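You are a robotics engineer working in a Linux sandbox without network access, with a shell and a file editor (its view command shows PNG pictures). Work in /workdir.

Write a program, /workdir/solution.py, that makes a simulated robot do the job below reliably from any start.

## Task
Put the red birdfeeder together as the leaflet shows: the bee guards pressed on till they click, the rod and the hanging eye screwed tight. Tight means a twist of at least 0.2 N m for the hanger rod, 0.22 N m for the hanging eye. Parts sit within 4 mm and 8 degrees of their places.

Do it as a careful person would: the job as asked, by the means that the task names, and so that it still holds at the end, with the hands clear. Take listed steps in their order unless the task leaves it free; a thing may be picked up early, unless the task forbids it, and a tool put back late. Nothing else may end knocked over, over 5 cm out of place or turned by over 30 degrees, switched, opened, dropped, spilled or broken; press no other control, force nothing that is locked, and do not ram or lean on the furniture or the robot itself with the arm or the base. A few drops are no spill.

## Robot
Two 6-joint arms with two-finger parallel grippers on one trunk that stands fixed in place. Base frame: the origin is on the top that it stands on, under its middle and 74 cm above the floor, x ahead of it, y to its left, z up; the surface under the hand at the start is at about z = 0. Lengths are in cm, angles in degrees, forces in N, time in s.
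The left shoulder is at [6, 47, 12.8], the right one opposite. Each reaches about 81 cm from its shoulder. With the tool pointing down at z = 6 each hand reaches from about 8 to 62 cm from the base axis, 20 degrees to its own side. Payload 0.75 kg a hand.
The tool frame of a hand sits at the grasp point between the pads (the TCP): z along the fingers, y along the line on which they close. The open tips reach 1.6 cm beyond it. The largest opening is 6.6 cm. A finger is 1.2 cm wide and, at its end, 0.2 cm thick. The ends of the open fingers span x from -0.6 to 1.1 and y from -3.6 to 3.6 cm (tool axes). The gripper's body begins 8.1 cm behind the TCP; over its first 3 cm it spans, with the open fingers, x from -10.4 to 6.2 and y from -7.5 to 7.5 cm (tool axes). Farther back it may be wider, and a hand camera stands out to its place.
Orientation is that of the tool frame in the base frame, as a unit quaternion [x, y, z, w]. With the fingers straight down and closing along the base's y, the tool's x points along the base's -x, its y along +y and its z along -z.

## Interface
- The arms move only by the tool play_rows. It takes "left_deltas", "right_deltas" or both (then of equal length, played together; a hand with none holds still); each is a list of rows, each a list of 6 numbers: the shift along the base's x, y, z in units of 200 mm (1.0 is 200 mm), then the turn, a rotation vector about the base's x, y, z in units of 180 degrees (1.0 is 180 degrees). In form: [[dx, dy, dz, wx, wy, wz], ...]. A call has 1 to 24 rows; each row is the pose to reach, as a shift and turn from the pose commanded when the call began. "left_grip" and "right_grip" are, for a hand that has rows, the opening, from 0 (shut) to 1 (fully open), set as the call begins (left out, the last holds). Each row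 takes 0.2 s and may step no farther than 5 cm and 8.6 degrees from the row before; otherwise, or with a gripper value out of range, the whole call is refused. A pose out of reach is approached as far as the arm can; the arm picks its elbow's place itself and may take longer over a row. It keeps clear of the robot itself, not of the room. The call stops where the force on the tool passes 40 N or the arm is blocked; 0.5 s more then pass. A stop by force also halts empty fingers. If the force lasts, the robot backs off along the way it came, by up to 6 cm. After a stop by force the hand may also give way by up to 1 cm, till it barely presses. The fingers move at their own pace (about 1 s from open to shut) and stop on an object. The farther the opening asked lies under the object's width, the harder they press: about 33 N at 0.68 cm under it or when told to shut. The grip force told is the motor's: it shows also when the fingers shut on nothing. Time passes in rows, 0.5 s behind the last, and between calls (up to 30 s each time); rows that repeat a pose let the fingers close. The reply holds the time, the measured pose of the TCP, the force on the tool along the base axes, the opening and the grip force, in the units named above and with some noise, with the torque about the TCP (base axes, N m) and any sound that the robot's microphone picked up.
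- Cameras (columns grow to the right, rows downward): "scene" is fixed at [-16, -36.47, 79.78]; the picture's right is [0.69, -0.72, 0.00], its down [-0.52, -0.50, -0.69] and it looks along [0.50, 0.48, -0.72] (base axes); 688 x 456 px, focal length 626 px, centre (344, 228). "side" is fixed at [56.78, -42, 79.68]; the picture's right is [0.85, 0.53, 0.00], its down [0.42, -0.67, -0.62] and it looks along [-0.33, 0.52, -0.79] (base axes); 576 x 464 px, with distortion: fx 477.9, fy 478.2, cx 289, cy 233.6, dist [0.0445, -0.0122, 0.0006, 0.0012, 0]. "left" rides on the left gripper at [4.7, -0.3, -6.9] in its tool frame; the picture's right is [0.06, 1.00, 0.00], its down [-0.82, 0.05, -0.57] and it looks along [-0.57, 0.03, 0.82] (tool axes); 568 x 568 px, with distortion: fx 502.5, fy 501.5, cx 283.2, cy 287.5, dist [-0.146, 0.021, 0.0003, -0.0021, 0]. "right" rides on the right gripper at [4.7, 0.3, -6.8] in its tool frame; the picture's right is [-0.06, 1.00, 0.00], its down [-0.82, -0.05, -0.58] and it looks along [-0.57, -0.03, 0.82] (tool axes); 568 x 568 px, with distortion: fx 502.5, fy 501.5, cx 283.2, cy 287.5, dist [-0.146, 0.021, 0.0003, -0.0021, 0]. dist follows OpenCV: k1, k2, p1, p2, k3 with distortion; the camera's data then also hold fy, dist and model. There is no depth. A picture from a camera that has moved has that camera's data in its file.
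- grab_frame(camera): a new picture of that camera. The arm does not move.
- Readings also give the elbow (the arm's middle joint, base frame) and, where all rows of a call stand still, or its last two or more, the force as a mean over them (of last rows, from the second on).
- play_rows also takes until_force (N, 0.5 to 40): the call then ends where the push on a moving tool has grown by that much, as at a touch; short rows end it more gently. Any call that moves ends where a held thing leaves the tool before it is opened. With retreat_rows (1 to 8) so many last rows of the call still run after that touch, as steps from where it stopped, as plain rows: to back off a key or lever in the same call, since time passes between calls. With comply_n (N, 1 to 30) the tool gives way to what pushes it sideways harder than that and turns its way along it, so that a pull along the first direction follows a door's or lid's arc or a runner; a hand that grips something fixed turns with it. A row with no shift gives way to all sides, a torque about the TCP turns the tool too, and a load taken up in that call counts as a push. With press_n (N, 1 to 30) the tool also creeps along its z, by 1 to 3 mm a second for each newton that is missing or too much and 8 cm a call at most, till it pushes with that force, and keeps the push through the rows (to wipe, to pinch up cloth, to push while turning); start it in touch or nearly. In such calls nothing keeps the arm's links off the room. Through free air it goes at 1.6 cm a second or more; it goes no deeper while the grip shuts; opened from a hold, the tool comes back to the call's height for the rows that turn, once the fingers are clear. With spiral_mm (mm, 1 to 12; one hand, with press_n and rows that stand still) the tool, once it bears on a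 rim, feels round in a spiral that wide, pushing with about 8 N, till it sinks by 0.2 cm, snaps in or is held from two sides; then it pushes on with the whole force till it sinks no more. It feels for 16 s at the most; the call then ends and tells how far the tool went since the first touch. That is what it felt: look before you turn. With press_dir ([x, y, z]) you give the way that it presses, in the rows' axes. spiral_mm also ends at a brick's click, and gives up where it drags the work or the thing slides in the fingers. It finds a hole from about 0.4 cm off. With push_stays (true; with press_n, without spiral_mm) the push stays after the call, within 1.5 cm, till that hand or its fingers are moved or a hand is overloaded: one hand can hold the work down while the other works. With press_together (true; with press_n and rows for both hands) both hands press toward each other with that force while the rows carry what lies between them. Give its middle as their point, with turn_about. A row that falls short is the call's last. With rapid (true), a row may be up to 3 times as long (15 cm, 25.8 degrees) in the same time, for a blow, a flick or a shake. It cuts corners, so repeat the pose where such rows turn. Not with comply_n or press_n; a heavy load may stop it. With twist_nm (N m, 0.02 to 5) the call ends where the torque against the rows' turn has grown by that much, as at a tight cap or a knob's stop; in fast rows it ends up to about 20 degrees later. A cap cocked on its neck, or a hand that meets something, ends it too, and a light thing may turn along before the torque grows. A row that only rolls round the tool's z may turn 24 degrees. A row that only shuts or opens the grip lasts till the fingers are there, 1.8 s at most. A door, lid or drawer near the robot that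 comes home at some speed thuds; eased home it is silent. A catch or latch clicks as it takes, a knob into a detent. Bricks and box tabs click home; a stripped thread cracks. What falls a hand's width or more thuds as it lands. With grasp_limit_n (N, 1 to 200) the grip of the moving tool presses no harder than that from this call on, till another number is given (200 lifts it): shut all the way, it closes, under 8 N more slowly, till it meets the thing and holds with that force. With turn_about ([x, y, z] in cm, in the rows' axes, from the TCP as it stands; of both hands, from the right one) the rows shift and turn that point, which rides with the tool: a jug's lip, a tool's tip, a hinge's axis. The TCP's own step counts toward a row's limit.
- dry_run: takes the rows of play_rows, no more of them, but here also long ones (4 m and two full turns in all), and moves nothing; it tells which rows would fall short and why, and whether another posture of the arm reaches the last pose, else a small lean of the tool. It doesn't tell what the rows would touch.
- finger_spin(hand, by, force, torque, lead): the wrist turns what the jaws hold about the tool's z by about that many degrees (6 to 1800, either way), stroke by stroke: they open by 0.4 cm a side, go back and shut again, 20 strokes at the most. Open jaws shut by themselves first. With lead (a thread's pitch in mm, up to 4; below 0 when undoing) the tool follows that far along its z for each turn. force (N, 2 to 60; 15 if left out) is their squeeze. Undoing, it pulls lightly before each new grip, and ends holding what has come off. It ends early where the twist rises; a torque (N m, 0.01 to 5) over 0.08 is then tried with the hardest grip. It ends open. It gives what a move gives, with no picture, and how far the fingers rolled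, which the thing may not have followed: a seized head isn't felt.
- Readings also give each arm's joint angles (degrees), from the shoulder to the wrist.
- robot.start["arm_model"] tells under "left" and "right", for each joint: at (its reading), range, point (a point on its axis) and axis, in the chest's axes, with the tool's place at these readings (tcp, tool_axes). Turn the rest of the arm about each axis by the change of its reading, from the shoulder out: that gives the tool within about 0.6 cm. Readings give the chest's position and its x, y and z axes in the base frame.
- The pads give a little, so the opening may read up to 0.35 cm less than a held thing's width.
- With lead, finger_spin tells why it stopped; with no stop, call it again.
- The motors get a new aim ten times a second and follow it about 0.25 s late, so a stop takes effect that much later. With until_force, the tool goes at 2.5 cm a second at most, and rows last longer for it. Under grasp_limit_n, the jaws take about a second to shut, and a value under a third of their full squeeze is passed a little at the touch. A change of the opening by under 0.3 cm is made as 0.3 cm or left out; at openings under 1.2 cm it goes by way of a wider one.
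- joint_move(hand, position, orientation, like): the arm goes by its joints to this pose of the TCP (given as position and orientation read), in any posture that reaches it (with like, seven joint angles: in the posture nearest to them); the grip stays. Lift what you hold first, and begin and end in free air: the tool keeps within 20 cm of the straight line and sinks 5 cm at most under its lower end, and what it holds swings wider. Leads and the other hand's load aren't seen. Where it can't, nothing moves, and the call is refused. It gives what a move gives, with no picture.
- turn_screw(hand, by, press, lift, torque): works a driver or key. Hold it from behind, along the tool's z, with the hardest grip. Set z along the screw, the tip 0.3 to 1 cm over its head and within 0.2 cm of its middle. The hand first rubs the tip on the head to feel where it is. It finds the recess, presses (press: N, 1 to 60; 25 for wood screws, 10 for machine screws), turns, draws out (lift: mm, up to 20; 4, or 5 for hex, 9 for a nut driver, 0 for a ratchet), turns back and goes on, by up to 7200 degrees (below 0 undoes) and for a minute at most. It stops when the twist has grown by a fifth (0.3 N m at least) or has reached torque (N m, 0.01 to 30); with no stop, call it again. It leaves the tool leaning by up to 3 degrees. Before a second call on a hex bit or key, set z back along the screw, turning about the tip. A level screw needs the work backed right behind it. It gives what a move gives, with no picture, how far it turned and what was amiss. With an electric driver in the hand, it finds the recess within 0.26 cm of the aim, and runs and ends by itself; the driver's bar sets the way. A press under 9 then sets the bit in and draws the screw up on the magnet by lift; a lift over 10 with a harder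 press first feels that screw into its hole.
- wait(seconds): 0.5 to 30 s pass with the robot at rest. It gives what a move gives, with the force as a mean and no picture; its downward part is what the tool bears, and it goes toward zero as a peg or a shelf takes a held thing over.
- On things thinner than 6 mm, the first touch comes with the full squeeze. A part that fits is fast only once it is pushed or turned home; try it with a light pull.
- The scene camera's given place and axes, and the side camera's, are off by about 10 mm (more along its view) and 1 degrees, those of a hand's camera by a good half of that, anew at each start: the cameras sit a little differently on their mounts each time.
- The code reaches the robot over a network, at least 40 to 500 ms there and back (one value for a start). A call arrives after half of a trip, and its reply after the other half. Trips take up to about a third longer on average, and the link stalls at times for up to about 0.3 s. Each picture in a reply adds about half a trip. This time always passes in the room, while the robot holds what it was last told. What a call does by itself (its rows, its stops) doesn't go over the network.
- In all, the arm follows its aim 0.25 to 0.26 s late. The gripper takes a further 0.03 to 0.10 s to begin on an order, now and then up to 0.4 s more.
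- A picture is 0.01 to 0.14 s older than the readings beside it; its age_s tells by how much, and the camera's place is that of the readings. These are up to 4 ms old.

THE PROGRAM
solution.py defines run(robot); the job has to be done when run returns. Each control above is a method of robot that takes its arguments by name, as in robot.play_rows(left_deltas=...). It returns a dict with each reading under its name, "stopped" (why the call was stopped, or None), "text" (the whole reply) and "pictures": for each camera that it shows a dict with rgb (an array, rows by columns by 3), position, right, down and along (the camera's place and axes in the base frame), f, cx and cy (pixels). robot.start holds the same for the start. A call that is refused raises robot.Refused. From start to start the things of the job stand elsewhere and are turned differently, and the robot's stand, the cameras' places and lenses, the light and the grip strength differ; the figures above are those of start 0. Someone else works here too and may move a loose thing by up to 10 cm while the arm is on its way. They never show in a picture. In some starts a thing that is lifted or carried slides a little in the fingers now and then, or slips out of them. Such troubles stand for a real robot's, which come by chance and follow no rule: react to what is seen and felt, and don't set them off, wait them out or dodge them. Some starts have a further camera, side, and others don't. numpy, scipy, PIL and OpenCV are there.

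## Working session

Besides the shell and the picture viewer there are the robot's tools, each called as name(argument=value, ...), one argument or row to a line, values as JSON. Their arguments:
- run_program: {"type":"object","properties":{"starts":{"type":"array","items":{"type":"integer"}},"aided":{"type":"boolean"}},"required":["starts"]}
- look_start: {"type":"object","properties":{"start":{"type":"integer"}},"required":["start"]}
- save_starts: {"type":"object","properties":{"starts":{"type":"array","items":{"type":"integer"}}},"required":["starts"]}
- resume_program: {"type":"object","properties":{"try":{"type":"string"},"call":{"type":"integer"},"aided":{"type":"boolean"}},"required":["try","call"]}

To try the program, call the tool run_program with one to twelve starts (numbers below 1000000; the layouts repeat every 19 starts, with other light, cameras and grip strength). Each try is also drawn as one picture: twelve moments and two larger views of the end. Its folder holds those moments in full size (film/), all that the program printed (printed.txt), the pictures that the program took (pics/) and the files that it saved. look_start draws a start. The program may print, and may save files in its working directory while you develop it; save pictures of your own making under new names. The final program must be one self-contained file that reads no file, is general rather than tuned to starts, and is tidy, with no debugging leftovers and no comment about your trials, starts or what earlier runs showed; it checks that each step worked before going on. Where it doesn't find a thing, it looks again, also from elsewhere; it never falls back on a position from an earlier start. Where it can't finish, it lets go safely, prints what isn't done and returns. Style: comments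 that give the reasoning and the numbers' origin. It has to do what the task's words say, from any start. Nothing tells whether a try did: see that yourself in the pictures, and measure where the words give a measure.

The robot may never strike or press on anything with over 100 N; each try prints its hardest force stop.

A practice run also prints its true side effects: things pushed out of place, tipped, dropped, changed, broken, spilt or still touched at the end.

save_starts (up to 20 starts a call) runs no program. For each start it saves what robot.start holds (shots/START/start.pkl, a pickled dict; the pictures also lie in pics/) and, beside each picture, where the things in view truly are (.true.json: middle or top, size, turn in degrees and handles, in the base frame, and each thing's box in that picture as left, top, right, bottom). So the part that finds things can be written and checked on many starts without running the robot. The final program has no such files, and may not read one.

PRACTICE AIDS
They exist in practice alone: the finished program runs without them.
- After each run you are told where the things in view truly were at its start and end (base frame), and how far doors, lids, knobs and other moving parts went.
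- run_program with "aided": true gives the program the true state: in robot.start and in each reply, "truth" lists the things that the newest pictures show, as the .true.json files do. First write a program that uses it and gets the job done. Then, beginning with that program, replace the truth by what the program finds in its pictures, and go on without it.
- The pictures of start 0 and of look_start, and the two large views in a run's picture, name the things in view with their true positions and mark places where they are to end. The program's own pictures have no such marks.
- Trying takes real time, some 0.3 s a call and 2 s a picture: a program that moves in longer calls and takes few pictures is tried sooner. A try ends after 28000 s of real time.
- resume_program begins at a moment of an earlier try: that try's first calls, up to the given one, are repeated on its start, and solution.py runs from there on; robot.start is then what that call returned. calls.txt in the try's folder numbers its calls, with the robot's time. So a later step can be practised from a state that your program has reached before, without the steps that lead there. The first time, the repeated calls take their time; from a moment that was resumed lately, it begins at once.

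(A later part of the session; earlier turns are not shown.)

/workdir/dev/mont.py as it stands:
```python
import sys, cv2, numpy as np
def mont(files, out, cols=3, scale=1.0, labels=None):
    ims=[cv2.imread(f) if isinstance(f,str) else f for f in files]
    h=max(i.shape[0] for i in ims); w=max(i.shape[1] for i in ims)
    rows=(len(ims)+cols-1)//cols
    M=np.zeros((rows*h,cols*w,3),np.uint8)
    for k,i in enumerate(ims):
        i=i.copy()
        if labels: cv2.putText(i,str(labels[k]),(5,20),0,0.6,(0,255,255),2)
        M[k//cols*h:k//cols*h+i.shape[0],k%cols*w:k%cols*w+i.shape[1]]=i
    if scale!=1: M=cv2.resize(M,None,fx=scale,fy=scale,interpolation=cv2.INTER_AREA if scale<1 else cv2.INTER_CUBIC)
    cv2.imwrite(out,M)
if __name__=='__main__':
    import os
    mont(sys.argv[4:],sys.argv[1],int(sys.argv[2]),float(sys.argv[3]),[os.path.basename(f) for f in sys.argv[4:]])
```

```bash
cd /workdir && cat src/60_room.py src/70_hands.py
```

```text
# ------------------------------------------------------------ room for the hands

# The ways to hold the hand that are tried, by lean and yaw.
LEANS, YAWS = np.arange(-24, 25, 8), np.arange(0, 360, 15)
AXES = np.array([[tool_axes(yaw, lean) for yaw in YAWS] for lean in LEANS])
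# The hand's underside as points of the tool frame, each with the radius that it stands for:
# the box that the robot's description gives for the body, the camera, and the wrist.
BODY = np.array([(x, y, -8.1, 2.0) for x in np.linspace(-8.4, 4.2, 5) for y in np.linspace(-5.5, 5.5, 5)]
                + [(4.7, 0, -5.5, 1.5), (5, 0, -14, 4), (-5, 0, -14, 4), (4, 0, -21, 4), (-4, 0, -21, 4)])
MAST = 3.0      # the radius of the scene camera's mast, which rises at the origin and leans back


def hand(opening, load=None):
    fingers = [(0.25, side * (opening / 2 + out), z, r) for side in (-1, 1)
               for out, z, r in ((0.3, 1.6, 0.6), (0.3, -1, 1.0), (0.9, -4.5, 1.7))]
    foot = [(0, 0, load.pad[2] + load.grip[1], load.radius)] if load else []
    return np.r_[BODY, fingers + foot]


def grasp(kind, R):
    """From where a part stands to the TCP that grips it. Leaning tips dip, so they are set higher."""
    return (kind.grip[1] + 0.4 * abs(R[..., 2, :1])) * UP - R @ kind.pad


def hover(kind, R):
    """From that grip back along the fingers, till the tips are well over the part."""
    return -R[..., 2] * max(5.0, kind.height + 2.8 - kind.grip[1] - kind.pad[2])


class Room:
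    """What stands where, and which poses and ways that leaves to the hands."""

    def __init__(self, arms):
        self.parts = []             # the dish, and whatever is still loose
        self.top = DISH.height      # how tall the feeder has grown
        self.tried = []             # the arm, place and axes of each grip so far
        # The robot's own body, with the margin that it keeps from it as found by dry runs:
        # the walls are to be gone round, the feet may be passed over.
        self.walls = [(x, 0, MAST, 80) for x in (0, -4, -8)]
        self.walls += [(*arm.shoulder[:2], r, h) for arm in arms for r, h in ((12.5, 10), (7, 16))]
        self.feet = [(0, 0, 5.4, 4)]
        self.bare = np.zeros(np.rint((HIGH - LOW) / CELL).astype(int), np.uint8)        # table seen with nothing on it
        self.clutter = np.zeros(self.bare.shape, np.float32)        # how high other things may stand

    def chart(self, shots):
        """Mark where pictures show the bare table, and reckon with other things everywhere else.

        They are taken as 7 cm high. What runs on to the far edge is a leaflet, which leans
        back at 60 degrees and is 27 cm high.
        """
        def morph(image, how, size):
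            return cv2.morphologyEx(image, how, np.ones((int(size / CELL) + 1,) * 2, np.uint8))

        for shot in shots:
            rgb = shot.from_above(LOW, HIGH, 0, CELL)
            light = rgb.mean(-1)
            grey = (np.ptp(rgb, axis=-1) < 0.12 * light) & (light > 0.65) & (light < 1.12)
            self.bare |= morph(cv2.medianBlur(grey.astype(np.uint8), 7), cv2.MORPH_OPEN, 2.5)
        for part in self.parts:
            row, column = self.cells(part.place)
            cv2.circle(self.bare, (int(column), int(row)), int((part.kind.radius + 1) / CELL), 1, -1)
        taken = morph(1 - self.bare, cv2.MORPH_OPEN, 3)
        leaflet = np.minimum.accumulate(morph(taken, cv2.MORPH_CLOSE, 4)[::-1])[::-1]
        height = np.where(leaflet, np.minimum(1.73 * CELL * leaflet.cumsum(0), 27), 7 * taken)
        self.clutter = morph(height.astype(np.float32), cv2.MORPH_DILATE, 6)        # to 3 cm around

    def cells(self, points):
        cells = np.clip(np.rint((points[..., :2] - LOW) / CELL).astype(int), 0, np.array(self.bare.shape) - 1)
        return cells[..., 0], cells[..., 1]

    def things(self, without=()):
        """What stands on the table as upright cylinders: x, y, radius and height."""
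        rows = list(self.feet)
        for part in self.parts:
            if part not in without:
                sizes = [(part.kind.radius, part.kind.height)]
                if part.kind is DISH:       # the perch ring, the cover with its guards, and the middle
                    sizes = [(DISH.radius, 2.7), (COVER.radius, 6.4), (MOAT.radius, self.top)]
                rows += [(*part.place[:2], r, h) for r, h in sizes]
        return rows

    def trespass(self, points):
        """How far the points of a hand dip into what may stand there."""
        return np.maximum(self.clutter[self.cells(points)] - points[..., 2], 0).max(-1)

    def cost(self, arm, p, R, shape, without=()):
        """How unwelcome these poses are to a hand of this shape: about 1 is fine, infinite is impossible."""
        cost = arm.awkward(p, R)
        can = np.isfinite(cost)
        points = p[can][:, None] + shape[:, :3] @ np.broadcast_to(R, p.shape + (3,))[can].transpose(0, 2, 1)
        gap = np.full(len(points), np.inf)
        for x, y, r, h in self.things(without) + self.walls:
            side = np.hypot(points[..., 0] - x, points[..., 1] - y) - r - shape[:, 3]
            gap = np.minimum(gap, np.maximum(side, points[..., 2] - h).min(-1))
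        cost[can] += np.where(gap > 0, 2 * ramp(gap, 1.5, 0) ** 2, np.inf) + 0.6 * self.trespass(points[:, :len(BODY)] - UP)
        return cost

    def holds(self, arm, kind, spots, without, axes=AXES):
        """The cost of gripping a part, or of letting it go, by spot, lean and yaw. The tall rod allows no lean."""
        p, shape = spots[:, None, None] + grasp(kind, axes), hand(kind.opening)
        cost = np.maximum(self.cost(arm, p, axes, shape, without), self.cost(arm, p + hover(kind, axes), axes, shape, without))
        if axes is AXES:
            cost += np.where(abs(LEANS) <= (0 if kind is ROD else 24), abs(LEANS) / 20, np.inf)[:, None]
        return cost

    def grips(self, arm, part, axes=AXES):
        """The cost of gripping a part where it is, by lean and yaw."""
        fits = part.kind.round | (abs(wrap(YAWS - part.yaw, 180 if axes is AXES else 360)) <= 7.5)
        cost = np.where(fits, self.holds(arm, part.kind, part.place[None], [part], axes)[0], np.inf)
        for other, place, R in self.tried:      # where a grip has failed, one that differs by over 25 degrees is better
            if other is arm and apart(place, part.place) < 1:
                cost += 1.0 * ((axes * R).sum((-1, -2)) > 1 + 2 * np.cos(np.radians(25)))
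        return cost

    def free(self, radius, without, gap=1.0, step=2.0):
        """Spots of the bare table where there is room for something of this radius."""
        spots = np.mgrid[LOW[0]:HIGH[0]:step, LOW[1]:HIGH[1]:step, :1].reshape(3, -1).T
        room = self.trespass(spots[:, None] + circle(radius, 0)) == 0
        for x, y, r, _ in self.things(without) + self.walls:
            room &= np.hypot(spots[:, 0] - x, spots[:, 1] - y) > r + radius + gap
        return spots[room]

    def way(self, arm, goal):
        """The straight line to a pose, bent round the robot's body and lifted over things just as far as needed.

        A load goes slower and low, so that it would not fall far.
        """
        def spread(need):       # a detour is complete one step early, and grows by 2.5 cm a step
            steps = abs(np.arange(len(need))[:, None] - np.arange(len(need)))
            return np.maximum(need - 2.5 * np.maximum(steps - 1, 0), 0).max(1)

        shape, stride = hand(max(arm.width, 4.0)), 4.2
        if arm.load:
            shape, stride = np.r_[hand(arm.width, arm.load.kind), [(*arm.held, arm.load.kind.radius)]], 2.6
        p, R = map(np.array, zip(arm.pose(), *arm.line(arm.pose(), goal, stride)))
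        outward = (p - arm.shoulder) * [1, 1, 0]        # from 21 cm on, the hand may turn as it likes
        p += unit(outward) * np.maximum(21 - np.linalg.norm(outward, axis=1, keepdims=True), 0)
        points, radii = p[:, None] + shape[:, :3] @ R.transpose(0, 2, 1), shape[:, 3]
        across = (MAST + radii + 1.5) ** 2 - points[..., 1] ** 2
        ahead = spread(np.where(across > 0, np.sqrt(abs(across)) - points[..., 0], 0).max(1))
        points[..., 0] += ahead[:, None]
        need = self.trespass(points - UP)
        for x, y, r, h in self.things():
            near = np.hypot(points[..., 0] - x, points[..., 1] - y) < r + radii + 1.5
            need = np.maximum(need, np.where(near, h + 1.2 - points[..., 2], 0).max(1))
        p += np.c_[ahead, np.zeros(len(p)), spread(need)]
        return [(arm.within_reach(a, b), b) for a, b in zip(p, R)] + [goal]


# ------------------------------------------------------- looking and carrying

# The first look round, for either arm: bearing from its shoulder toward the other arm, distance and
# height of the TCP, and the hand's roll and lean. The views overlap and differ in every joint, as
# the calibration needs, and stay above the tallest loose part. The first is also the arm's rest.
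VIEWS = [(5, 30, 25, 0, -10), (22, 21, 24, 70, -10), (40, 45, 20, 100, 0), (35, 35, 24, 0, -14),
         (62, 46, 20, -70, 0), (64, 50, 19, -160, -18), (57, 34, 25, 0, -15), (78, 31, 22, 0, -5)]
MORE_VIEWS = [(28, 38, 22, -60, -10), (48, 26, 23, 50, -15), (50, 44, 21, 30, -20), (68, 38, 22, 110, -10)]
# Where to look for what is missing; one picture shows some 12 cm to all sides.
SPOTS = [np.array([x, y, 0.0]) for x in (10, 24, 38, 52) for y in range(-36, 55, 15) if x > 10 or abs(y) < 38]
# The lying eye is taken by its ring with the hand leaning one way, and stood up by leaning it the
# other way. The body stays 3 cm over the table in both; the eye rights itself by the last 5 degrees.
TILTED, RAISED = (np.array([[tool_axes(yaw, lean) for yaw in YAWS]]) for lean in (-32, 53))


def view(arm, way, far, z, roll, lean):
    inward = -np.sign(arm.shoulder[1])
    return at_height(arm.shoulder + far * heading(inward * way), z), tool_axes(inward * (way + roll), lean)


class Hands:
    """Both arms at the table: they find, pick up, carry and put down. One works while the other rests."""

    def __init__(self, robot):
        self.arms = [Arm(robot, side) for side in ("left", "right")]
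        self.room = Room(self.arms)
        self.busy = None
        self.kinds = [DISH, COVER, FLOWER, GUARD, ROD, MOAT, LYING_EYE]
        self.loose = {kind.name: 5 if kind in (FLOWER, GUARD) else 1 for kind in self.kinds}     # what should be there

    def travel(self, arm, p, R, opening=None):
        if self.busy not in (None, arm):
            self.rest(self.busy)
        self.busy = arm
        if arm.follow(self.room.way(arm, (p, R)), opening)["stopped"]:
            raise Trouble(f"the {arm.side} arm was stopped on its way")

    def rest(self, arm):
        self.travel(arm, *view(arm, *VIEWS[0]), 6.6)
        self.busy = None

    def nearest(self, spot):
        return min(self.arms, key=lambda arm: apart(arm.shoulder, spot))

    def known(self, kind):
        return [part for part in self.room.parts if part.kind.name == kind.name and part.sightings]

    def note(self, shot):
        """Take the parts that a picture shows into the room."""
        found = [part for kind in self.kinds if self.loose[kind.name] for part in kind.find(shot)]
        for part in found:
            # The eye fits both of its poses a little, and what sits on the feeder seems to lie behind it.
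            if any(other.kind.name == part.kind.name and other.fit > part.fit and not part.kind.round for other in found):
                continue
            seen_at = part.place + (shot.c - part.place) * 5 / shot.c[2]
            if part.kind is not DISH and any(apart(seen_at, dish.place) < COVER.radius for dish in self.known(DISH)):
                continue
            alike = [old for old in self.room.parts if old.kind.name == part.kind.name]
            same = [old for old in alike if apart(old.place, part.place) < 1.5] or [old for old in alike if not old.sightings]
            if same:
                part.sightings += same[0].sightings
                vars(same[0]).update(vars(part))
            else:
                self.room.parts.append(part)

    def weed(self):
        """Where more parts were seen than there should be, keep the best attested."""
        for kind in self.kinds:
            for part in sorted(self.known(kind), key=lambda part: -part.sightings - part.fit)[self.loose[kind.name]:]:
                self.room.parts.remove(part)

    def survey(self):
        """Look the table over, calibrate the arms by what they saw, and find the parts."""
        shots = []
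        for arm in self.arms:
            arm.reckon()
            self.rest(arm)
        for views in (VIEWS, MORE_VIEWS):
            for arm in self.arms:
                for numbers in views:
                    self.travel(arm, *view(arm, *numbers), 6.6)
                    shots.append(arm.look())
            # The second round starts from the first one's result, and so pairs the sightings better.
            calibrate(self.arms, shots, (6, 4, 2.5, 1.5, 0.8))
            if calibrate(self.arms, shots, (0.8, 0.4, 0.2)).min() >= 12:
                break
        for shot in shots:
            self.note(shot)
        self.weed()
        self.room.chart(shots)
        for kind in self.kinds:
            self.search(kind, SPOTS[2])

    def regard(self, arm, spot, distance):
        """A picture of a spot, from as steeply above as suits the arm, and clear of the fingers."""
        sight = AXES @ unit(np.array([-0.47, 0, 1]))
        p = spot - distance * sight - AXES @ arm.camera[0]
        roll = wrap(YAWS - bearing(spot - arm.shoulder)) - arm.roll(*arm.pose())
        cost = self.room.cost(arm, p, AXES, hand(6.6)) + 6 * (1 + sight[..., 2]) + abs(roll) / 200
        if not np.isfinite(cost.min()):
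            raise Trouble("there is no room to look")
        self.travel(arm, p[least(cost)], AXES[least(cost)], 6.6)
        shot = arm.look()
        self.room.chart([shot])
        return shot

    def search(self, kind, near):
        """Look over the table, from near outward, till no part of this kind is missing."""
        for spot in sorted([near, *SPOTS], key=lambda spot: apart(spot, near)):
            if len(self.known(kind)) >= self.loose[kind.name]:
                break
            arm = self.nearest(spot)
            if self.busy and apart(self.busy.shoulder, spot) < 58:
                arm = self.busy
            try:
                self.note(self.regard(arm, at_height(spot, 0), 28))
            except Trouble:
                continue
        self.room.parts = [part for part in self.room.parts if part.sightings or part.kind.name != kind.name]
        self.weed()

    def candidates(self, kind):
        """The known parts of a kind, and of them those that two pictures agree on, if there are any."""
        if not self.known(kind):
            self.search(kind, SPOTS[2])
        parts = self.known(kind)
        if not parts:
            raise Trouble(f"no {kind.name} is to be seen")
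        return [part for part in parts if part.sightings > 1] or parts

    def pick(self, arm, part, R):
        """Grip a part, measure how it sits in the hand, and lift it."""
        kind = part.kind
        looks = POST if kind is DISH else kind       # from close by, little shows of the dish's rim
        self.room.tried.append((arm, part.place, R))
        self.travel(arm, part.place + grasp(kind, R) + hover(kind, R), R, 6.6)
        arm.reckon()
        shot = arm.look()
        self.room.chart([shot])
        seen = looks.measure(shot, part.place, 1.2, part.yaw)
        if not seen:
            part.sightings = 0
            raise Trouble(f"the {kind.name} isn't where it was")
        part.place, part.yaw = seen.place, seen.yaw
        if not kind.round:
            R = turn([0, 0, wrap(part.yaw - bearing(-R[:, 0]), 180)]) @ R
        target = part.place + kind.grip[0] * heading(part.yaw) + grasp(kind, R) + R @ kind.pad
        arm.approach(target, kind.pad, R, 0.12, kind.opening)
        if arm.sink(kind.pad, target[2]) > 0.5:
            raise Trouble(f"the fingers don't get down to the {kind.name}")
        arm.grip(0)
        if abs(arm.width - kind.width) > 0.35:
            raise Trouble(f"the fingers didn't close on the {kind.name} as they should")
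        # The part still stands on the table, so one picture tells where it is in the hand.
        seen = looks.measure(arm.look(), part.place, 0.5, part.yaw, held=True) or part
        p, now = arm.pose()
        arm.load, arm.held, arm.upright = part, (seen.place - p) @ now, R
        self.room.parts.remove(part)
        self.lift(arm, 2.0)

    def lift(self, arm, z):
        """Raise the foot of the held part straight up to z."""
        p, R = arm.pose()
        reply = arm.move(arm.within_reach(p + (z - arm.spot(arm.held)[2]) * UP, R), step=1.0)
        if reply["stopped"] or abs(arm.width - arm.load.kind.width) > 0.35:
            raise Trouble(f"the {arm.load.kind.name} didn't come along")

    def release(self, arm):
        kind, (p, R) = arm.load.kind, arm.pose()
        # The arm still leans on the part, and would drop onto what is around it as the fingers open.
        arm.nod(0.3, min(arm.width + kind.wider, 6.6))
        arm.load = None
        arm.move(p + hover(kind, R), R, step=2.0)

    def put(self, arm, spot, R, slid=0.0):
        """Put down what the hand holds, which may hang lower than it did by up to slid."""
        part = arm.load
        self.travel(arm, *arm.above(spot, arm.held, R, 2 + slid))
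        # The soft arm turns 0.2 cm too far into 2 N, which stands the part squarely on the table.
        if arm.sink(arm.held, -0.2) > 1.2 + slid:
            raise Trouble(f"something is in the way under the {part.kind.name}")
        part.place = at_height(arm.spot(arm.held), 0)
        part.yaw += bearing(-R[:, 0]) - bearing(-arm.upright[:, 0])
        part.sightings = 2
        self.room.parts.append(part)
        self.release(arm)

    def put_aside(self, arm):
        """Put down what the hand holds, on the handiest free spot."""
        kind, axes = arm.load.kind, np.array([[turn([0, 0, by]) @ arm.upright for by in YAWS]])
        spots = self.room.free(kind.radius, [])
        cost = self.room.holds(arm, kind, spots, [], axes)[:, 0]
        cost += 0.1 * np.linalg.norm(spots - arm.spot(arm.held), axis=1)[:, None]
        if not np.isfinite(cost).any():
            raise Trouble(f"there is no room to put the {kind.name} down")
        spot, yaw = least(cost)
        self.put(arm, spots[spot], axes[0, yaw], slid=min(kind.height - kind.grip[1], 3))

    def carry(self, part, onward, most=np.inf, stand=False):
        """Move a part to the free spot from which it can best go on, if that costs less than most.

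        onward gives the cost of going on from spots, by spot and by the part's yaw there.
        With stand, the lying eye is stood up on the way.
        """
        kind, before, after = (EYE, TILTED, RAISED) if stand else (part.kind, AXES, AXES)
        spots = self.room.free(kind.radius, [part], step=1.0 if kind is DISH else 2.0)
        later = onward(spots) + 0.03 * np.linalg.norm(spots - part.place, axis=1)[:, None]
        spots, later = spots[later.min(1) < most], later[later.min(1) < most]
        turned = np.rint((part.yaw + 90 * stand + YAWS - YAWS[:, None]) / 15).astype(int) % len(YAWS)
        plan = None
        for arm in self.arms:
            grips = self.room.grips(arm, part, before)
            if len(spots) and grips.min() < most:
                # By spot, lean, the yaw to pick it up with and the yaw to put it down with.
                cost = (grips[..., None] + self.room.holds(arm, kind, spots, [part], after)[:, :, None]
                        + later[:, None, turned])
                if cost.min() < most:
                    most, plan = cost.min(), (arm, *least(cost))
        if not plan:
            return False
        arm, spot, lean, first, second = plan
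        self.pick(arm, part, before[lean, first])
        if part.kind is LYING_EYE and EYE not in self.kinds:
            self.kinds.append(EYE)
        if stand:       # its foot is now the end of its barrel, and its ring spans from pad to pad
            arm.held = arm.held + (1.25 * UP - 2.55 * heading(part.yaw)) @ arm.upright
            arm.upright = tool_axes(part.yaw, 53)
            part.kind, part.yaw = EYE, part.yaw + 90
        self.put(arm, spots[spot], after[lean, second])
        return True
```

```bash
cd /workdir && cat src/80_job.py
```

```text
# -------------------------------------------------------------------- the job

@dataclass
class Seat:
    """How a kind of part goes onto the feeder. The heights were measured with the fingers."""
    target: Kind            # what it is put over
    foot: float             # the height of the part's foot once it is on
    home: float = None      # and once it is screwed home
    lean: tuple = (-24, 24)         # how far the hand may lean
    sight: tuple = (-0.25, 0, 1)    # a line of sight past the held part, in the tool frame

    @property
    def top(self):
        return self.target.height


# Leaning back, the camera could not see past the cover. Leaning by over 16 degrees, it sees a peg
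# so slantwise that 2 mm of doubt in height are more than a flower's or guard's bore forgives.
SEATS = {COVER: Seat(POST, 2.6, lean=(0, 8), sight=(-1.66, 0, 1)),
         FLOWER: Seat(PEG, 3.8, lean=(-16, 16)),
         GUARD: Seat(PEG, 4.7, lean=(-16, 16)),
         ROD: Seat(STUD, 6.1, 5.5, lean=(0, 0), sight=(-0.21, 0, 1)),
         MOAT: Seat(ROD_TOP, 12.7, sight=(-0.24, 0.35, 1)),
         EYE: Seat(ROD_TIP, 15.6, 15.3, lean=(0, 0))}
SEATS[KNURL] = SEATS[ROD]
# An upright hand reaches over the rod's top up to 52 cm from its shoulder; the feeder may yet slide.
WORK_REACH = 50.5
# The reading of the twist holds 0.06 N m of the wrist's own friction and 0.02 N m of noise.
# This leaves about 0.29 N m in the thread, a third more than the eye needs.
TIGHT = 0.35
TIP = np.array([0.3, 0, 1.6])       # the middle of the shut fingertips, in the tool frame
UPRIGHT = AXES[LEANS == 0][0]


class Job(Hands):
    def __init__(self, robot):
        super().__init__(robot)
        self.pegs = None        # their places, and how many parts each one bears, while that is sure
        self.first_peg = 0.0    # its bearing, by which the pegs keep their order while the cover turns a little
        self.pressed = np.zeros(5)      # how well each one's guard has been pressed

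    @property
    def dish(self):
        return max(self.candidates(DISH), key=lambda part: part.sightings)

    @property
    def main(self):
        """The arm that does the screwing."""
        return self.nearest(self.dish.place)

    def inspect(self, arm):
        """Look at the feeder from above, while it has no rod: where it is, and what is on it."""
        dish = self.dish
        shot = self.regard(arm, dish.place + 5 * UP, 22)
        covered = COVER.shows(shot, dish.place + SEATS[COVER].foot * UP) > 0.8
        middle = (STUD if covered else POST).measure(shot, dish.place, 1.5)
        if not middle:
            dish.sightings = 0
            raise Trouble("the feeder isn't where it was")
        dish.place = middle.place
        self.loose[COVER.name] = int(not covered)
        if not covered:
            return
        # The five pegs stand 5 cm from the middle. Each has a dark dot on top, unless a guard hides it.
        # Glare makes the red cover as pale as a flower, but only a flower has an edge.
        round_about = dish.place + circle(5.0, 0, 360)
        pale = shot.rgb[..., 2] / (shot.rgb[..., 0] + 0.1) * ramp(shot.rgb[..., 0], 0.35, 0.5)

        def around(image, r, z):
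            return shot.read(shot.project(round_about[:, None] + circle(r, z, 16)), image)

        flower = np.median(around(pale, 1.25, 4.9) - around(pale, 2.05, 4.9), 1)
        guard = around(shot.tint("yellow"), 0.4, 6.4).mean(1)
        dot = (around(shot.tint("dim"), 0.07, PEG.height) - around(shot.tint("dim"), 0.27, PEG.height)).mean(1)
        best = (flower + guard + 2 * dot).reshape(5, 72).sum(0).argmax()
        self.first_peg += wrap(best - self.first_peg, 72)
        pegs = (round(self.first_peg) + 72 * np.arange(5)) % 360
        parts = np.where(guard[pegs] > 0.25, 2, flower[pegs] > 0.25)
        DBG.append(('pegs', flower[pegs], guard[pegs], dot[pegs]))
        if (dot[pegs][parts == 0] > 0.08).sum() < (parts == 0).sum() - 2:
            raise Trouble("the cover's pegs aren't to be seen")
        self.pegs = round_about[pegs], parts
        self.loose[FLOWER.name], self.loose[GUARD.name] = (parts < 1).sum(), (parts < 2).sum()

    def lookout(self, arm, kind, place, R, held):
        """Where the TCP has to be for the camera to see a place of the feeder past the held part."""
        seat = SEATS[kind]
        sight, camera = R @ seat.sight, R @ arm.camera[0]
        z = self.room.top + 1.2 - held[..., 2:] + camera[..., 2:]
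        return place + seat.top * UP + sight * (z - seat.top) / sight[..., 2:] - camera

    def fits(self, arm, kind, places, without):
        """The cost of setting a part on the feeder, by place, lean and yaw."""
        shape, places, without = hand(kind.opening, kind), places[:, None, None], [self.dish, *without]
        seated = places + SEATS[kind].foot * UP + grasp(kind, AXES)
        poses = [seated, seated + hover(kind, AXES), self.lookout(arm, kind, places, AXES, -grasp(kind, AXES))]
        cost = np.max([self.room.cost(arm, p, AXES, shape, without) for p in poses], 0)
        cost[:, (LEANS < SEATS[kind].lean[0]) | (LEANS > SEATS[kind].lean[1])] = np.inf
        return cost

    def routes(self, kind, places, part):
        """The arms that may set a part on the places, what that costs them, and what it costs from other spots."""
        arms = [self.main] if kind in (ROD, EYE) else self.arms
        fits = np.array([self.fits(arm, kind, places, [part]) for arm in arms])
        setting = fits.min((1, 3))[:, None, :, None]

        def onward(spots):
            cost = (np.array([self.room.holds(arm, kind, spots, [part]) for arm in arms]) + setting).min((0, 2))
            return np.minimum(cost, np.roll(cost, len(YAWS) // 2, 1)) if not kind.round else cost.min(1)[:, None] + 0 * YAWS

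        return arms, fits, onward

    def fetch(self, kind, places):
        """Pick up a part with an arm that can set it on one of the places; gives the arm, place and axes.

        Where no arm can do both with ease, the part is first moved to a spot that suits.
        """
        parts, moved = self.candidates(kind), False
        while True:
            plans = []
            for part in parts:
                arms, fits, onward = self.routes(kind, places, part)
                cost = np.array([self.room.grips(arm, part) for arm in arms]) + fits.min((1, 3))[..., None]
                # Far parts go first, while the pegs that their arm can reach are still free.
                rank = min(cost.min(), 99) if cost.min() > 4 else -apart(part.place, self.main.shoulder)
                plans.append((rank, part, cost, fits, onward))
            _, part, cost, fits, onward = min(plans, key=lambda plan: plan[0])
            if moved or cost.min() <= 4 or not self.carry(part, onward, cost.min() + 1):
                break
            parts, moved = [part], True
        if not np.isfinite(cost.min()):
            raise Trouble(f"no arm gets the {kind.name} to its place")
        a, lean, yaw = least(cost)
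        place, second = least(fits[a, :, lean])
        self.pick(arms[a], part, AXES[lean, yaw])
        return arms[a], places[place], AXES[lean, second]

    def sight(self, arm, place, R):
        """Look past the held part at where it is to go; gives the top of that."""
        kind, seat = arm.load.kind, SEATS[arm.load.kind]
        self.travel(arm, self.lookout(arm, kind, place, R, R @ arm.held), R)
        shot = arm.look()
        yaw = arm.load.yaw + bearing(-R[:, 0]) - bearing(-arm.upright[:, 0])
        held = kind.measure(shot, arm.spot(arm.held), 0.5, yaw, held=True)
        if not held or apart(held.place, arm.spot(arm.held)) > 0.15:
            raise Trouble(f"the {kind.name} has moved in the fingers")
        target = seat.target.measure(shot, place, 0.9)
        if not target:
            self.dish.sightings = 0
            raise Trouble(f"the {seat.target.name} isn't where it was")
        # The flat view past the cover can only confirm the place.
        return at_height(place if kind is COVER else target.place, seat.top)

    def insert(self, arm, target, R):
        """Lower the held part over the target; tells whether it went down to its seat."""
        def lower(z):       # a part that catches stays up, where the soft arm presses it with 9 N for each cm too far
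            if arm.sink(arm.held, z - 0.2) > 0.55:
                arm.wiggle(target, arm.held)
            return abs(arm.spot(arm.held)[2] - z) < 0.4

        seat = SEATS[arm.load.kind]
        arm.approach(target, arm.held, R, 0.1)
        if seat.top - seat.foot > 1:
            lower(seat.top - 0.75)
            if arm.spot(arm.held)[2] > seat.top - 0.4:
                return False
        if seat.top - seat.foot > 2:        # too long a way for the shoulder's arc
            arm.move(at_height(target, seat.foot + 0.3) - R @ arm.held, R, step=0.5, until_force=10)
        return lower(seat.foot)

    def mount(self, kind, places):
        """Set a part on one of the places; gives the arm, which still holds it."""
        arm, place, R = self.fetch(kind, places)
        self.pegs = None
        for _ in range(3):
            target = self.sight(arm, place, R)
            if self.insert(arm, target, R):
                self.loose[kind.name] -= 1
                self.room.top = max(self.room.top, SEATS[kind].foot + kind.height)
                if SEATS[kind].target is not PEG:
                    self.dish.place = at_height(target, 0)
                return arm
            arm.sink(arm.held, SEATS[kind].top + 1.2)
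        raise Trouble(f"the {kind.name} doesn't go on")

    def return_to(self, arm, kind):
        """Take the open hand down to a part that already sits on its thread."""
        R = AXES[least(self.fits(arm, kind, self.dish.place[None], [])[0])]
        foot = self.dish.place + SEATS[kind].foot * UP
        self.travel(arm, foot + grasp(kind, R) + hover(kind, R), R, 6.6)
        seen = kind.measure(arm.look(), foot, 2.0)
        if not seen:
            self.dish.sightings = 0
            raise Trouble(f"the {kind.name} isn't where it was")
        self.dish.place = at_height(seen.place, 0)
        R = R if kind.round else turn([0, 0, wrap(seen.yaw - bearing(-R[:, 0]), 180)]) @ R
        arm.approach(seen.place + kind.grip[1] * UP, kind.pad, R, 0.3, kind.opening)

    def regrip(self, arm, kind, foot):
        """Find the part on its thread between the open fingers, and close them squarely on it."""
        yaw = bearing(-arm.pose()[1][:, 0])
        seen = kind.measure(arm.look(), at_height(self.dish.place, foot), 0.8, yaw, held=True)
        if not seen:
            raise Trouble(f"the {kind.name} isn't between the fingers")
        self.dish.place = at_height(seen.place, 0)
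        target, R = seen.place + kind.grip[1] * UP, tool_axes(yaw if kind.round else seen.yaw)
        if apart(target, arm.spot(kind.pad)) > 0.15 or np.linalg.norm(turn_of(R @ arm.pose()[1].T)[:2]) > 1.2:
            arm.approach(target, kind.pad, R, 0.1)
        if abs(arm.spot(kind.pad)[2] - target[2]) > 0.15:
            arm.sink(kind.pad, target[2])
        arm.grip(0)
        if abs(arm.width - kind.width) > 0.35:
            raise Trouble(f"the fingers didn't close on the {kind.name} as they should")

    def tighten(self, arm):
        """Turn on in small steps and read the twist at rest; tells whether it gets tight in this stroke.

        Only the table's friction holds the feeder, with 0.02 N m for each N of push. That spares the
        thread; where the feeder turns along too early, the push is raised.
        """
        for push in (17, 21, 25):
            arm.bear(-push * UP)
            twists = []
            while len(twists) < 7 and arm.spin_left() > 5:
                arm.spin(5, step=2.5)
                twists.append(arm.torque[2])
                if twists[-1] > TIGHT + 0.03 or sum(twists[-2:]) > 2 * TIGHT:
                    return True
            if max(twists, default=0) < 0.12:
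                break
        return False

    def screw(self, arm, kind):
        """Screw a part tight that sits on its thread: quick strokes run it down till the twist rises."""
        seat, turned = SEATS[kind], 0.0
        period = 10 if kind.round else 180      # the eye's ring has to pass between the fingers
        arm.load = None
        arm.grip(kind.opening)
        for _ in range(20):
            arm.spin(-((330 - arm.spin_left()) // period * period))
            self.regrip(arm, kind, max(seat.foot - turned / 3600, seat.home))        # the pitch is 1 mm
            stroke = arm.spin_left()
            arm.bear(-12 * UP)
            snug = arm.spin(stroke, twist_nm=0.15)["stopped"] or arm.torque[2] > 0.17
            tight = snug and self.tighten(arm)
            turned += stroke - arm.spin_left()
            arm.ease()
            arm.grip(kind.opening)
            if tight:
                arm.move(arm.pose()[0] + hover(kind, arm.pose()[1]), step=2.0)
                return
        raise Trouble(f"the {kind.name} doesn't get tight")

    # The steps. Each starts from what is seen, so that it can be taken up again after any trouble.

    def place_dish(self):
        """Leave the dish where it is, unless no arm could work over the top of its rod there."""
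        dish = self.dish
        if apart(dish.place, self.main.shoulder) > WORK_REACH:
            handy = self.nearest(self.candidates(COVER)[0].place)

            def onward(spots):
                far = [np.linalg.norm((spots - arm.shoulder)[:, :2], axis=1) for arm in self.arms]
                cost = np.min([np.where(f < WORK_REACH - 1, 3.0 * (arm is not handy), np.inf) for f, arm in zip(far, self.arms)], 0)
                return (cost + 0.5 * np.linalg.norm(spots - dish.place, axis=1))[:, None] + 0 * YAWS

            if not self.carry(dish, onward, 20):
                raise Trouble("there is no room for the dish within reach")
        self.inspect(self.main)

    def fit_cover(self):
        if self.loose[COVER.name]:
            self.release(self.mount(COVER, self.dish.place[None]))
        self.inspect(self.main)
        if self.loose[COVER.name]:
            raise Trouble("the cover isn't on the dish")

    def fit_on_peg(self, kind, left):
        """Add flowers or guards till only so many are left."""
        under = [FLOWER, GUARD].index(kind)
        if not self.pegs:
            self.inspect(self.main)
        if self.loose[kind.name] > left:
            places, parts = self.pegs
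            if under not in parts:
                raise Trouble(f"no peg is ready for a {kind.name}")
            arm = self.mount(kind, places[parts == under])
            self.release(arm)
            self.inspect(arm if apart(arm.shoulder, self.dish.place) < 60 else self.main)
        if self.loose[kind.name] > left:
            raise Trouble(f"the {kind.name} isn't on its peg")

    def press_guard(self):
        """Press the next guard with the shut fingertips till it clicks; between the pads it would slide first."""
        if not self.pegs:
            self.inspect(self.main)
        peg = self.pressed.argmin()
        foot = self.pegs[0][peg] + SEATS[GUARD].foot * UP
        p = foot + (GUARD.height + 3.5) * UP - UPRIGHT @ TIP
        a, yaw = least([self.room.cost(arm, p, UPRIGHT, hand(0)) + 0.5 * (arm is not self.busy) for arm in self.arms])
        arm, R = self.arms[a], UPRIGHT[yaw]
        self.travel(arm, p[yaw], R, 0)
        guard = GUARD.measure(arm.look(), foot, 1.2)
        if not guard:
            raise Trouble("the bee guard isn't on its peg")
        top, clicks = guard.place + GUARD.height * UP, arm.clicks
        arm.approach(top, TIP, R, 0.12)
        arm.sink(TIP, top[2] - 0.2)
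        # The push leans inward, since the pegs stand near the dish's tipping edge.
        way = unit(0.12 * unit(at_height(self.dish.place - top, 0)) - UP)
        for force in range(15, 60, 4):
            stopped = arm.push(force * way)["stopped"]
            # A call is stopped at 40 N, and the click takes 0.1 cm: tips that sink more have slid off.
            if arm.clicks > clicks or stopped or arm.spot(TIP)[2] < top[2] - 0.5:
                break
        arm.ease()
        arm.sink(TIP, top[2] + 1)
        # One that has clicked gets its turn again only when the others won't: the feeder may have been turned.
        self.pressed[peg] += 3 if arm.clicks > clicks else 1
        if arm.clicks == clicks:
            raise Trouble("the bee guard didn't click")

    def screw_on(self, kind, handle):
        if self.loose[kind.name]:
            self.mount(kind, self.dish.place[None])
        else:
            self.return_to(self.main, handle)
        self.screw(self.busy, handle)

    def fit_moat(self):
        self.room.top = ROD_TOP.height
        if self.loose[MOAT.name]:
            arm = self.mount(MOAT, self.dish.place[None])
            self.release(arm)
            self.loose[MOAT.name] = int(MOAT.shows(arm.look(), self.dish.place + SEATS[MOAT].foot * UP) < 0.5)
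        if self.loose[MOAT.name]:
            raise Trouble("the moat isn't on the rod")

    def fit_eye(self):
        part = self.loose[EYE.name] and self.candidates(EYE)[0]
        if part and part.kind is LYING_EYE:
            onward = self.routes(EYE, self.dish.place[None], part)[2]
            if not self.carry(part, onward, 9, stand=True):
                # Lay it down afresh, where the tilted hand has room for it.
                self.carry(part, lambda spots: self.room.holds(self.main, LYING_EYE, spots, [part], TILTED)[:, 0])
                if not self.carry(part, onward, stand=True):
                    raise Trouble("there is no room to stand the eye up")
        self.screw_on(EYE, EYE)

    def recover(self):
        """Free the working hand, and find whatever has gone missing."""
        arm, self.pegs = self.busy, None
        if arm:
            if arm.strain.any():
                arm.ease()
            if arm.load:
                arm.grip(0)
            if arm.load and arm.width < 0.4:
                arm.load.place, arm.load.sightings = at_height(arm.spot(arm.held), 0), 0
                self.room.parts.append(arm.load)
                arm.load = None
            if not arm.load:
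                arm.grip(min(arm.width + 2.2, 6.6))
            p, R = arm.pose()
            arm.move(arm.within_reach(p + 1.5 * UP, R))
            arm.reckon()
            if arm.load:
                self.put_aside(arm)
        for part in [part for part in self.room.parts if not part.sightings]:
            self.search(part.kind, part.place)

    def persist(self, step, *arguments):
        """Take a step, and take it up again after each trouble; tells whether it got done."""
        for attempt in range(8):
            try:
                if attempt:
                    self.recover()
                step(*arguments)
                return True
            except (Trouble, self.arms[0].robot.Refused) as trouble:
                print(f"Trouble: {trouble}.")
        return False

    def finish(self):
        if self.busy:
            self.rest(self.busy)


def run(robot):
    job = Job(robot)
    steps = [("looking the table over", job.survey), ("the dish", job.place_dish), ("the cover", job.fit_cover),
             *[(f"{kind.name} {5 - left}", job.fit_on_peg, kind, left) for kind in (FLOWER, GUARD) for left in range(4, -1, -1)],
             *[(f"pressing bee guard {n}", job.press_guard) for n in range(1, 6)],
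             ("the rod", job.screw_on, ROD, KNURL), ("the moat", job.fit_moat), ("the eye", job.fit_eye)]
    while steps and job.persist(*steps[0][1:]):
        steps.pop(0)
    if steps:
        print("Not done:", ", ".join(step[0] for step in steps))
        job.persist(job.recover)
    else:
        print("The feeder is put together.")
    job.persist(job.finish)
```

```bash
cd /workdir && cat dev/trace.py && for d in runs/020_* runs/023_*; do echo "== $d: $(grep -c Trouble $d/printed.txt)"; grep Trouble $d/printed.txt | cut -c1-90 | uniq -c; done
```

```text
# ===== development only: logging and resuming =====
import pickle as _pk, sys as _sys, io as _io, zlib as _z, base64 as _b64, traceback as _tb, time as _time
np.set_printoptions(precision=2, suppress=True, linewidth=250)
_f = open('log.txt', 'w'); _S = dict(call=0, clock=0, truth=[], all={}); _SHOTS = []; RESUME = None
_J = open('joints.pkl', 'wb'); SKIP = (); LIMIT = 1e9
def say(*a): print(*a, file=_f, flush=True)
_print = print
def print(*a, **k):
    if 'file' in k: return _print(*a, **k)
    say('PRINT', _S['call'], *a); _S['troubles'] = _S.get('troubles', 0) + 1
TROUBLES = 99
class _Enough(Exception): pass
class _Proxy:
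    def __init__(s, r): s.r = r; s.start = r.start; s.Refused = r.Refused
    def __getattr__(s, n):
        def f(**k):
            _S['call'] += 1
            if _S['clock'] > LIMIT or _S.get('troubles', 0) > TROUBLES: raise _Enough()
            try: o = getattr(s.r, n)(**k)
            except s.Refused as e: say('   REFUSED', n, str(e)[:200]); raise
            _S['clock'] = o.get('clock', _S['clock'])
            if o.get('truth'): _S['truth'] = o['truth']
            return o
        return f
def _extra(o): return [l[:170] for l in o['text'].split('\n') if l.strip() and not l.startswith(('left_', 'right_', 'chest', 'clock', 'left joints', 'right joints'))]
_TN = {'dish': 'nectar dish', 'cover': 'feeder cover', 'flower': 'feeder flower', 'bee guard': 'bee guard', 'rod': 'hanger rod', 'moat': 'ant moat', 'eye': 'hanging eye'}
def _tr(name, near):
    L = sorted([t for t in _S['truth'] if t['name'] == _TN.get(name)], key=lambda t: np.linalg.norm(np.array(t['centre']) - near))
    return 'T%s y%.0f t%.0f' % (np.array([*L[0]['centre'][:2], L[0]['foot_top_z'][0]]), L[0]['yaw'], L[0]['tilt']) if L else ''
def _who(n=2):
    fr = _sys._getframe(n); names = []
    while fr and len(names) < 2:
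        if fr.f_code.co_name not in ('go', 'follow', 'move', 'g', 'f') and not fr.f_code.co_name.startswith('_'): names.append(fr.f_code.co_name)
        fr = fr.f_back
    return '<'.join(names)
_play0 = Arm.play
def _play(self, rows, opening=None, **k):
    c0, q0, t0 = self.command.copy(), self.q.copy(), _S['clock']
    o = _play0(self, rows, opening, **k); p, R = self.pose()
    _pk.dump(dict(call=_S['call'], side=self.side, who=_who(), c0=c0, q0=q0, rows=np.array(rows), c1=self.command.copy(), q1=self.q.copy(), rp=self.read_p, rR=self.read_R, F=self.force, T=self.torque, t0=t0, t1=_S['clock'], stopped=o['stopped']), _J); _J.flush()
    L = ('foot %s %s' % (self.spot(self.held), _tr(self.load.kind.name, self.spot(self.held)))) if self.load else ''
    say('  %d %.0f' % (_S['call'], _S['clock']), self.side[0], _who(), p, 'tl', np.round(R[:2, 2] * 57.3, 1), 'y%.0f' % bearing(-R[:, 0]), 'F', self.force, 'Tz%.2f' % self.torque[2], 'w%.2f' % self.width, L, k or '', *_extra(o))
    return o
Arm.play = _play
_look0 = Arm.look
def _look(self):
    s = _look0(self); s.call = _S['call']
    _SHOTS.append(dict(call=_S['call'], tag=_who(), side=self.side, q=self.q.copy(), errors=self.errors.copy(), width=self.width, truth=_S['truth'],
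                       load=self.load and (self.load.kind.name, self.load.yaw, self.held, self.upright)))
    _pk.dump(_SHOTS, open('shots.pkl', 'wb')); return s
Arm.look = _look
_meas0 = Kind.measure
def _meas(self, shot, guess, reach, yaw=None, held=False):
    DBG.clear(); r = _meas0(self, shot, guess, reach, yaw, held)
    if _sys._getframe(1).f_code.co_name != 'find':
        say('  MEAS', shot.call, _who(), self.name, 'held' * held, 'guess', np.array(guess), '->', None if r is None else (r.place - guess)[:2], '' if r is None or self.round else 'yaw %.0f/%.0f' % (r.yaw, yaw),
            ' '.join('%s:%s' % (d[1], ','.join('%.2f' % x for x in d[2:])) for d in DBG), _tr(self.name if self.name in _TN else 'dish', guess))
        _SHOTS[-1].setdefault('meas', []).append((next(k for k, v in globals().items() if v is self), np.array(guess), reach, yaw, held)); _pk.dump(_SHOTS, open('shots.pkl', 'wb'))
    return r
Kind.measure = _meas
def _wrap(cls, name, show=None):
    f0 = getattr(cls, name)
    def g(self, *a, **k):
        say('>', name, _S['call'], *[x.side if isinstance(x, Arm) else x.name if isinstance(x, Kind) else '%s%s' % (x.kind.name, x.place) if isinstance(x, Part) else
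                                     ('lean%.0f' % -np.degrees(np.arcsin(x[2, 0])) if x.shape == (3, 3) else x if x.shape == (3,) else '') if isinstance(x, np.ndarray) else '' for x in a])
        r = f0(self, *a, **k)
        if show: say('<', name, show(self, r))
        return r
    setattr(cls, name, g)
for _n in ('pick', 'put', 'sight', 'screw', 'return_to', 'recover', 'search'): _wrap(Job, _n)
for _n in ('insert', 'tighten'): _wrap(Job, _n, lambda s, r: r)
_wrap(Job, 'inspect', lambda s, r: (s.pegs and s.pegs[1], DBG[-1:] if s.pegs else ''))
_wrap(Job, 'survey', lambda s, r: ([a.errors for a in s.arms], [(p.kind.name, p.place[:2], p.sightings) for p in s.room.parts]))
_cal0 = calibrate
def calibrate(*a):
    r = _cal0(*a); say('CAL', r); return r
class _P(_pk.Pickler):
    def persistent_id(s, o):
        if isinstance(o, _Proxy): return 'robot'
        if isinstance(o, Kind) or (isinstance(o, type) and o in (Arm, Room, Part, Job)): return next(k for k, v in globals().items() if v is o)
_persist0 = Job.persist
def _persist(self, step, *a):
    _S['step'] = _S.get('step', -1) + 1
    if RESUME and _S['step'] < RESUME[0]: return True
    if RESUME and _S['step'] == RESUME[0]:
        rb = self.arms[0].robot; u = _pk.Unpickler(_io.BytesIO(_z.decompress(_b64.b64decode(RESUME[2])))); u.persistent_load = lambda k: rb if k == 'robot' else globals()[k]
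        vars(self).update(u.load()); _S['call'] = RESUME[1]
    if STOP is not None and _S['step'] >= STOP or _S['step'] in SKIP: return True
    b = _io.BytesIO(); _P(b).dump(vars(self)); open('state_%02d_%d.z' % (_S['step'], _S['call']), 'wb').write(_z.compress(b.getvalue()))
    if SKIP and step.__name__ == 'press_guard': self.pressed = 9.0 * (self.pegs[1] < 2)
    say('STEP', _S['step'], step.__name__, 'call', _S['call'], 'clock', _S['clock'])
    return _persist0(self, step, *a)
Job.persist = _persist
STOP = None
_run0 = run
def run(robot):
    if RESUME: robot.start.update(_pk.loads(_z.decompress(_b64.b64decode(RESUME[3]))))
    _pk.dump({k: ({c: {x: y for x, y in p.items() if x != 'rgb'} for c, p in v.items()} if k == 'pictures' else v) for k, v in robot.start.items()}, open('start.pkl', 'wb'))
    try: _run0(_Proxy(robot))
    except _Enough: say('PRINT ENOUGH')
    except Exception: say(_tb.format_exc()); raise
    say('END', _S['call'], _S['clock'])
== runs/020_start31: 0
== runs/020_start32: 0
== runs/020_start33: 0
== runs/020_start34: 0
== runs/020_start35: 0
== runs/020_start36: 0
== runs/020_start37: 0
== runs/020_start38: 0
== runs/020_start39: 0
== runs/020_start40: 0
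== runs/023_start41: 0
== runs/023_start42: 0
== runs/023_start43: 0
== runs/023_start44: 0
== runs/023_start45: 0
== runs/023_start46: 0
== runs/023_start47: 0
== runs/023_start48: 0
== runs/023_start49: 0
== runs/023_start50: 0
== runs/023_start51: 0
== runs/023_start52: 0
```

```bash
cd /workdir && ls runs/023_start43 | head -40; cat dev/sum.sh; cat dev/lib.py; du -sh runs; df -h /workdir | tail -1
```

```text
calls.txt
film
film.png
joints.pkl
log.txt
pics
printed.txt
shots.pkl
solution.py
start.pkl
state_00_0.z
state_01_47.z
state_02_50.z
state_03_71.z
state_04_97.z
state_05_119.z
state_06_140.z
state_07_167.z
state_08_210.z
state_09_249.z
state_10_273.z
state_11_295.z
state_12_320.z
state_13_340.z
state_14_352.z
state_15_363.z
state_16_377.z
state_17_392.z
state_18_403.z
state_19_484.z
state_20_507.z
state_21_634.z
#!/bin/bash
# sum.sh RUNNO : steps with clocks, and troubles
for d in /workdir/runs/$1_start*; do echo -n "${d##*start}: "; grep "STEP\|PRINT\|< insert False\|< tighten\|REFUSED\|Error\|stopped.*\(passed\|block\)" $d/log.txt | awk '/^STEP/{ if ($2==1||$2==3||$2==8||$2==13||$2>=18) printf "[%s@%s]", $2, $5; next} /insert/{printf " miss"; next} /tighten/{printf " t%s", substr($3,1,1); next} {sub("PRINT ",""); sub("Trouble: ",""); printf " {%s}", $0}' | cut -c1-${2:-700}; echo; done
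import glob,pickle,sys,os,types
sys.path.insert(0,'/workdir/dev')
from mont import mont
exec(compile(''.join(open(f).read() for f in sorted(glob.glob('/workdir/src/*.py'))),'SRC','exec'))
np.set_printoptions(precision=2,suppress=True,linewidth=200)
CAL={}
def arms_of(n,start=None):
    rb=types.SimpleNamespace(start=start or pickle.load(open(f'/workdir/shots/{n%19}/start.pkl','rb')))
    rb.start.setdefault('text','')
    A={s:Arm(rb,s) for s in('left','right')}
    for s in A:
        if (n,s) in CAL: A[s].errors=np.array(CAL[n,s])
    return A
def shot_of(A,v):
    a=A[v['side']]
    if 'read' in v: a.take(v['read'])
    else:
        a.q=v['q']; a.width=v['width']
        if 'rp' in v: a.read_p,a.read_R=v['rp']
        else: a.read_p,a.read_R=a.chain(a.q)[:2]
    return Shot(a,v['pic'])
def bgr(im): return np.clip(im*150,0,255).astype(np.uint8)[...,::-1].copy()
def side_view(S,c,w,z0,z1,k=60):
    d=unit(at_height(np.array(c)-S.c,0)); e=np.cross(d,UP)
    z,u=np.meshgrid(np.arange(z1,z0,-1/k),np.arange(-w,w,1/k),indexing='ij')
    im=bgr(S.read(S.project(at_height(c,0)+u[...,None]*e+z[...,None]*UP)))
    for zz in np.arange(np.ceil(z0),z1,0.5):
        y=int((z1-zz)*k); cv2.line(im,(0,y),(im.shape[1] if zz%1==0 else 20,y),(255,255,0),1)
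        if zz%1==0: cv2.putText(im,'%g'%zz,(0,y-2),0,0.5,(255,0,0),1)
    for uu in np.arange(-int(w),w,1): x=int((uu+w)*k); cv2.line(im,(x,0),(x,im.shape[0]),(255,255,0),1)
    return im
def top_view(S,c,w,z,k=60):
    im=bgr(S.from_above(np.array(c[:2])-w,np.array(c[:2])+w,z,1/k))
    for uu in np.arange(-int(w),w,1):
        x=int((uu+w)*k); cv2.line(im,(x,0),(x,im.shape[0]),(255,255,0),1); cv2.line(im,(0,x),(im.shape[0],x),(255,255,0),1)
    return im
def load(n,run='015'):
    d=f'/workdir/runs/{run}_start{n}'; st=pickle.load(open(d+'/start.pkl','rb'))
    import json; st['pictures']={k:json.load(open(f'{d}/pics/000_{k}.json')) for k in('left','right')}; A=arms_of(n,st)
    L=pickle.load(open(d+'/log.pkl','rb'))
    T={(t['name'],tuple(t['centre'])):t for v in L for t in v['truth']}
    S=[shot_of(A,v) for v in L]
    for s,v in zip(S,L): s.tag=v['tag']
    return A,S,list(T.values())
NAME={'dish':'nectar dish','cover':'feeder cover','flower':'feeder flower','guard':'bee guard','rod':'hanger rod','moat':'ant moat','eye':'hanging eye'}
if os.path.exists('/workdir/dev/cals.pkl'): CAL.update(pickle.load(open('/workdir/dev/cals.pkl','rb')))
import json
class Run:
    """Shots of a dev run by call number."""
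    def __init__(s,name):
        s.d=f'/workdir/runs/{name}'; st=pickle.load(open(s.d+'/start.pkl','rb')); s.A=arms_of(-1,st)
        s.meta={m['call']:m for m in pickle.load(open(s.d+'/shots.pkl','rb'))}
        F=[f[:-4] for f in sorted(glob.glob(s.d+'/pics/*.png'),key=lambda f:int(os.path.basename(f).split('_')[0])) if '/000_' not in f]
        s.file=dict(zip(list(s.meta)[::-1],F[::-1]))
    def shot(s,call):
        m=s.meta[call]; a=s.A[m['side']]; a.q=m['q']; a.errors=m['errors']; a.width=m['width']
        f=s.file[call]; p=json.load(open(f+'.json')); p['rgb']=cv2.imread(f+'.png')[...,::-1]
        S=Shot(a,p); S.meta=m; return S
    def joints(s):
        f=open(s.d+'/joints.pkl','rb'); L=[]
        while True:
            try: L.append(pickle.load(f))
            except EOFError: return L
def draw(S,shape,place,yaw=0,im=None,col=(255,255,0)):
    im=bgr(S.rgb) if im is None else im
    for piece in shape:
        px=S.project(place+piece@turn([0,0,yaw]).T); px=px[px.min(1)>-900]
        if len(px)>2: cv2.polylines(im,[cv2.convexHull(px.astype(np.int32))],True,col,1)
    return im
def truth_of(S,name,near=None):
    L=[t for t in S.meta['truth'] if t['name']==NAME[name]]
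    if near is not None: L.sort(key=lambda t:apart(t['centre'],near))
    return np.array([*L[0]['centre'][:2],L[0]['foot_top_z'][0]]) if L else None
import zlib,io
def state(name,step):
    d=f'/workdir/runs/{name}'; rb=types.SimpleNamespace(start=pickle.load(open(d+'/start.pkl','rb')),Refused=KeyError)
    u=pickle.Unpickler(io.BytesIO(zlib.decompress(open(glob.glob(f'{d}/state_{step:02d}_*.z')[0],'rb').read()))); u.persistent_load=lambda k: rb if k=='robot' else globals()[k]
    J=Job(rb); vars(J).update(u.load()); return J
def room_pic(room):
    im=np.dstack([room.bare*120+40]*3).astype(np.uint8); im[...,2]=np.maximum(im[...,2],np.clip(room.clutter*25,0,255).astype(np.uint8))
    im=cv2.resize(im,None,fx=2,fy=2,interpolation=0)
    for x,y,r,h in room.things(): cv2.circle(im,(int((y-LOW[1])*8),int((x-LOW[0])*8)),int(r*8),(255,255,0),1)
    return im[::-1,::-1].copy()
2.3G	runs
/dev/vda        252G  3.8G   78G   5% /
```

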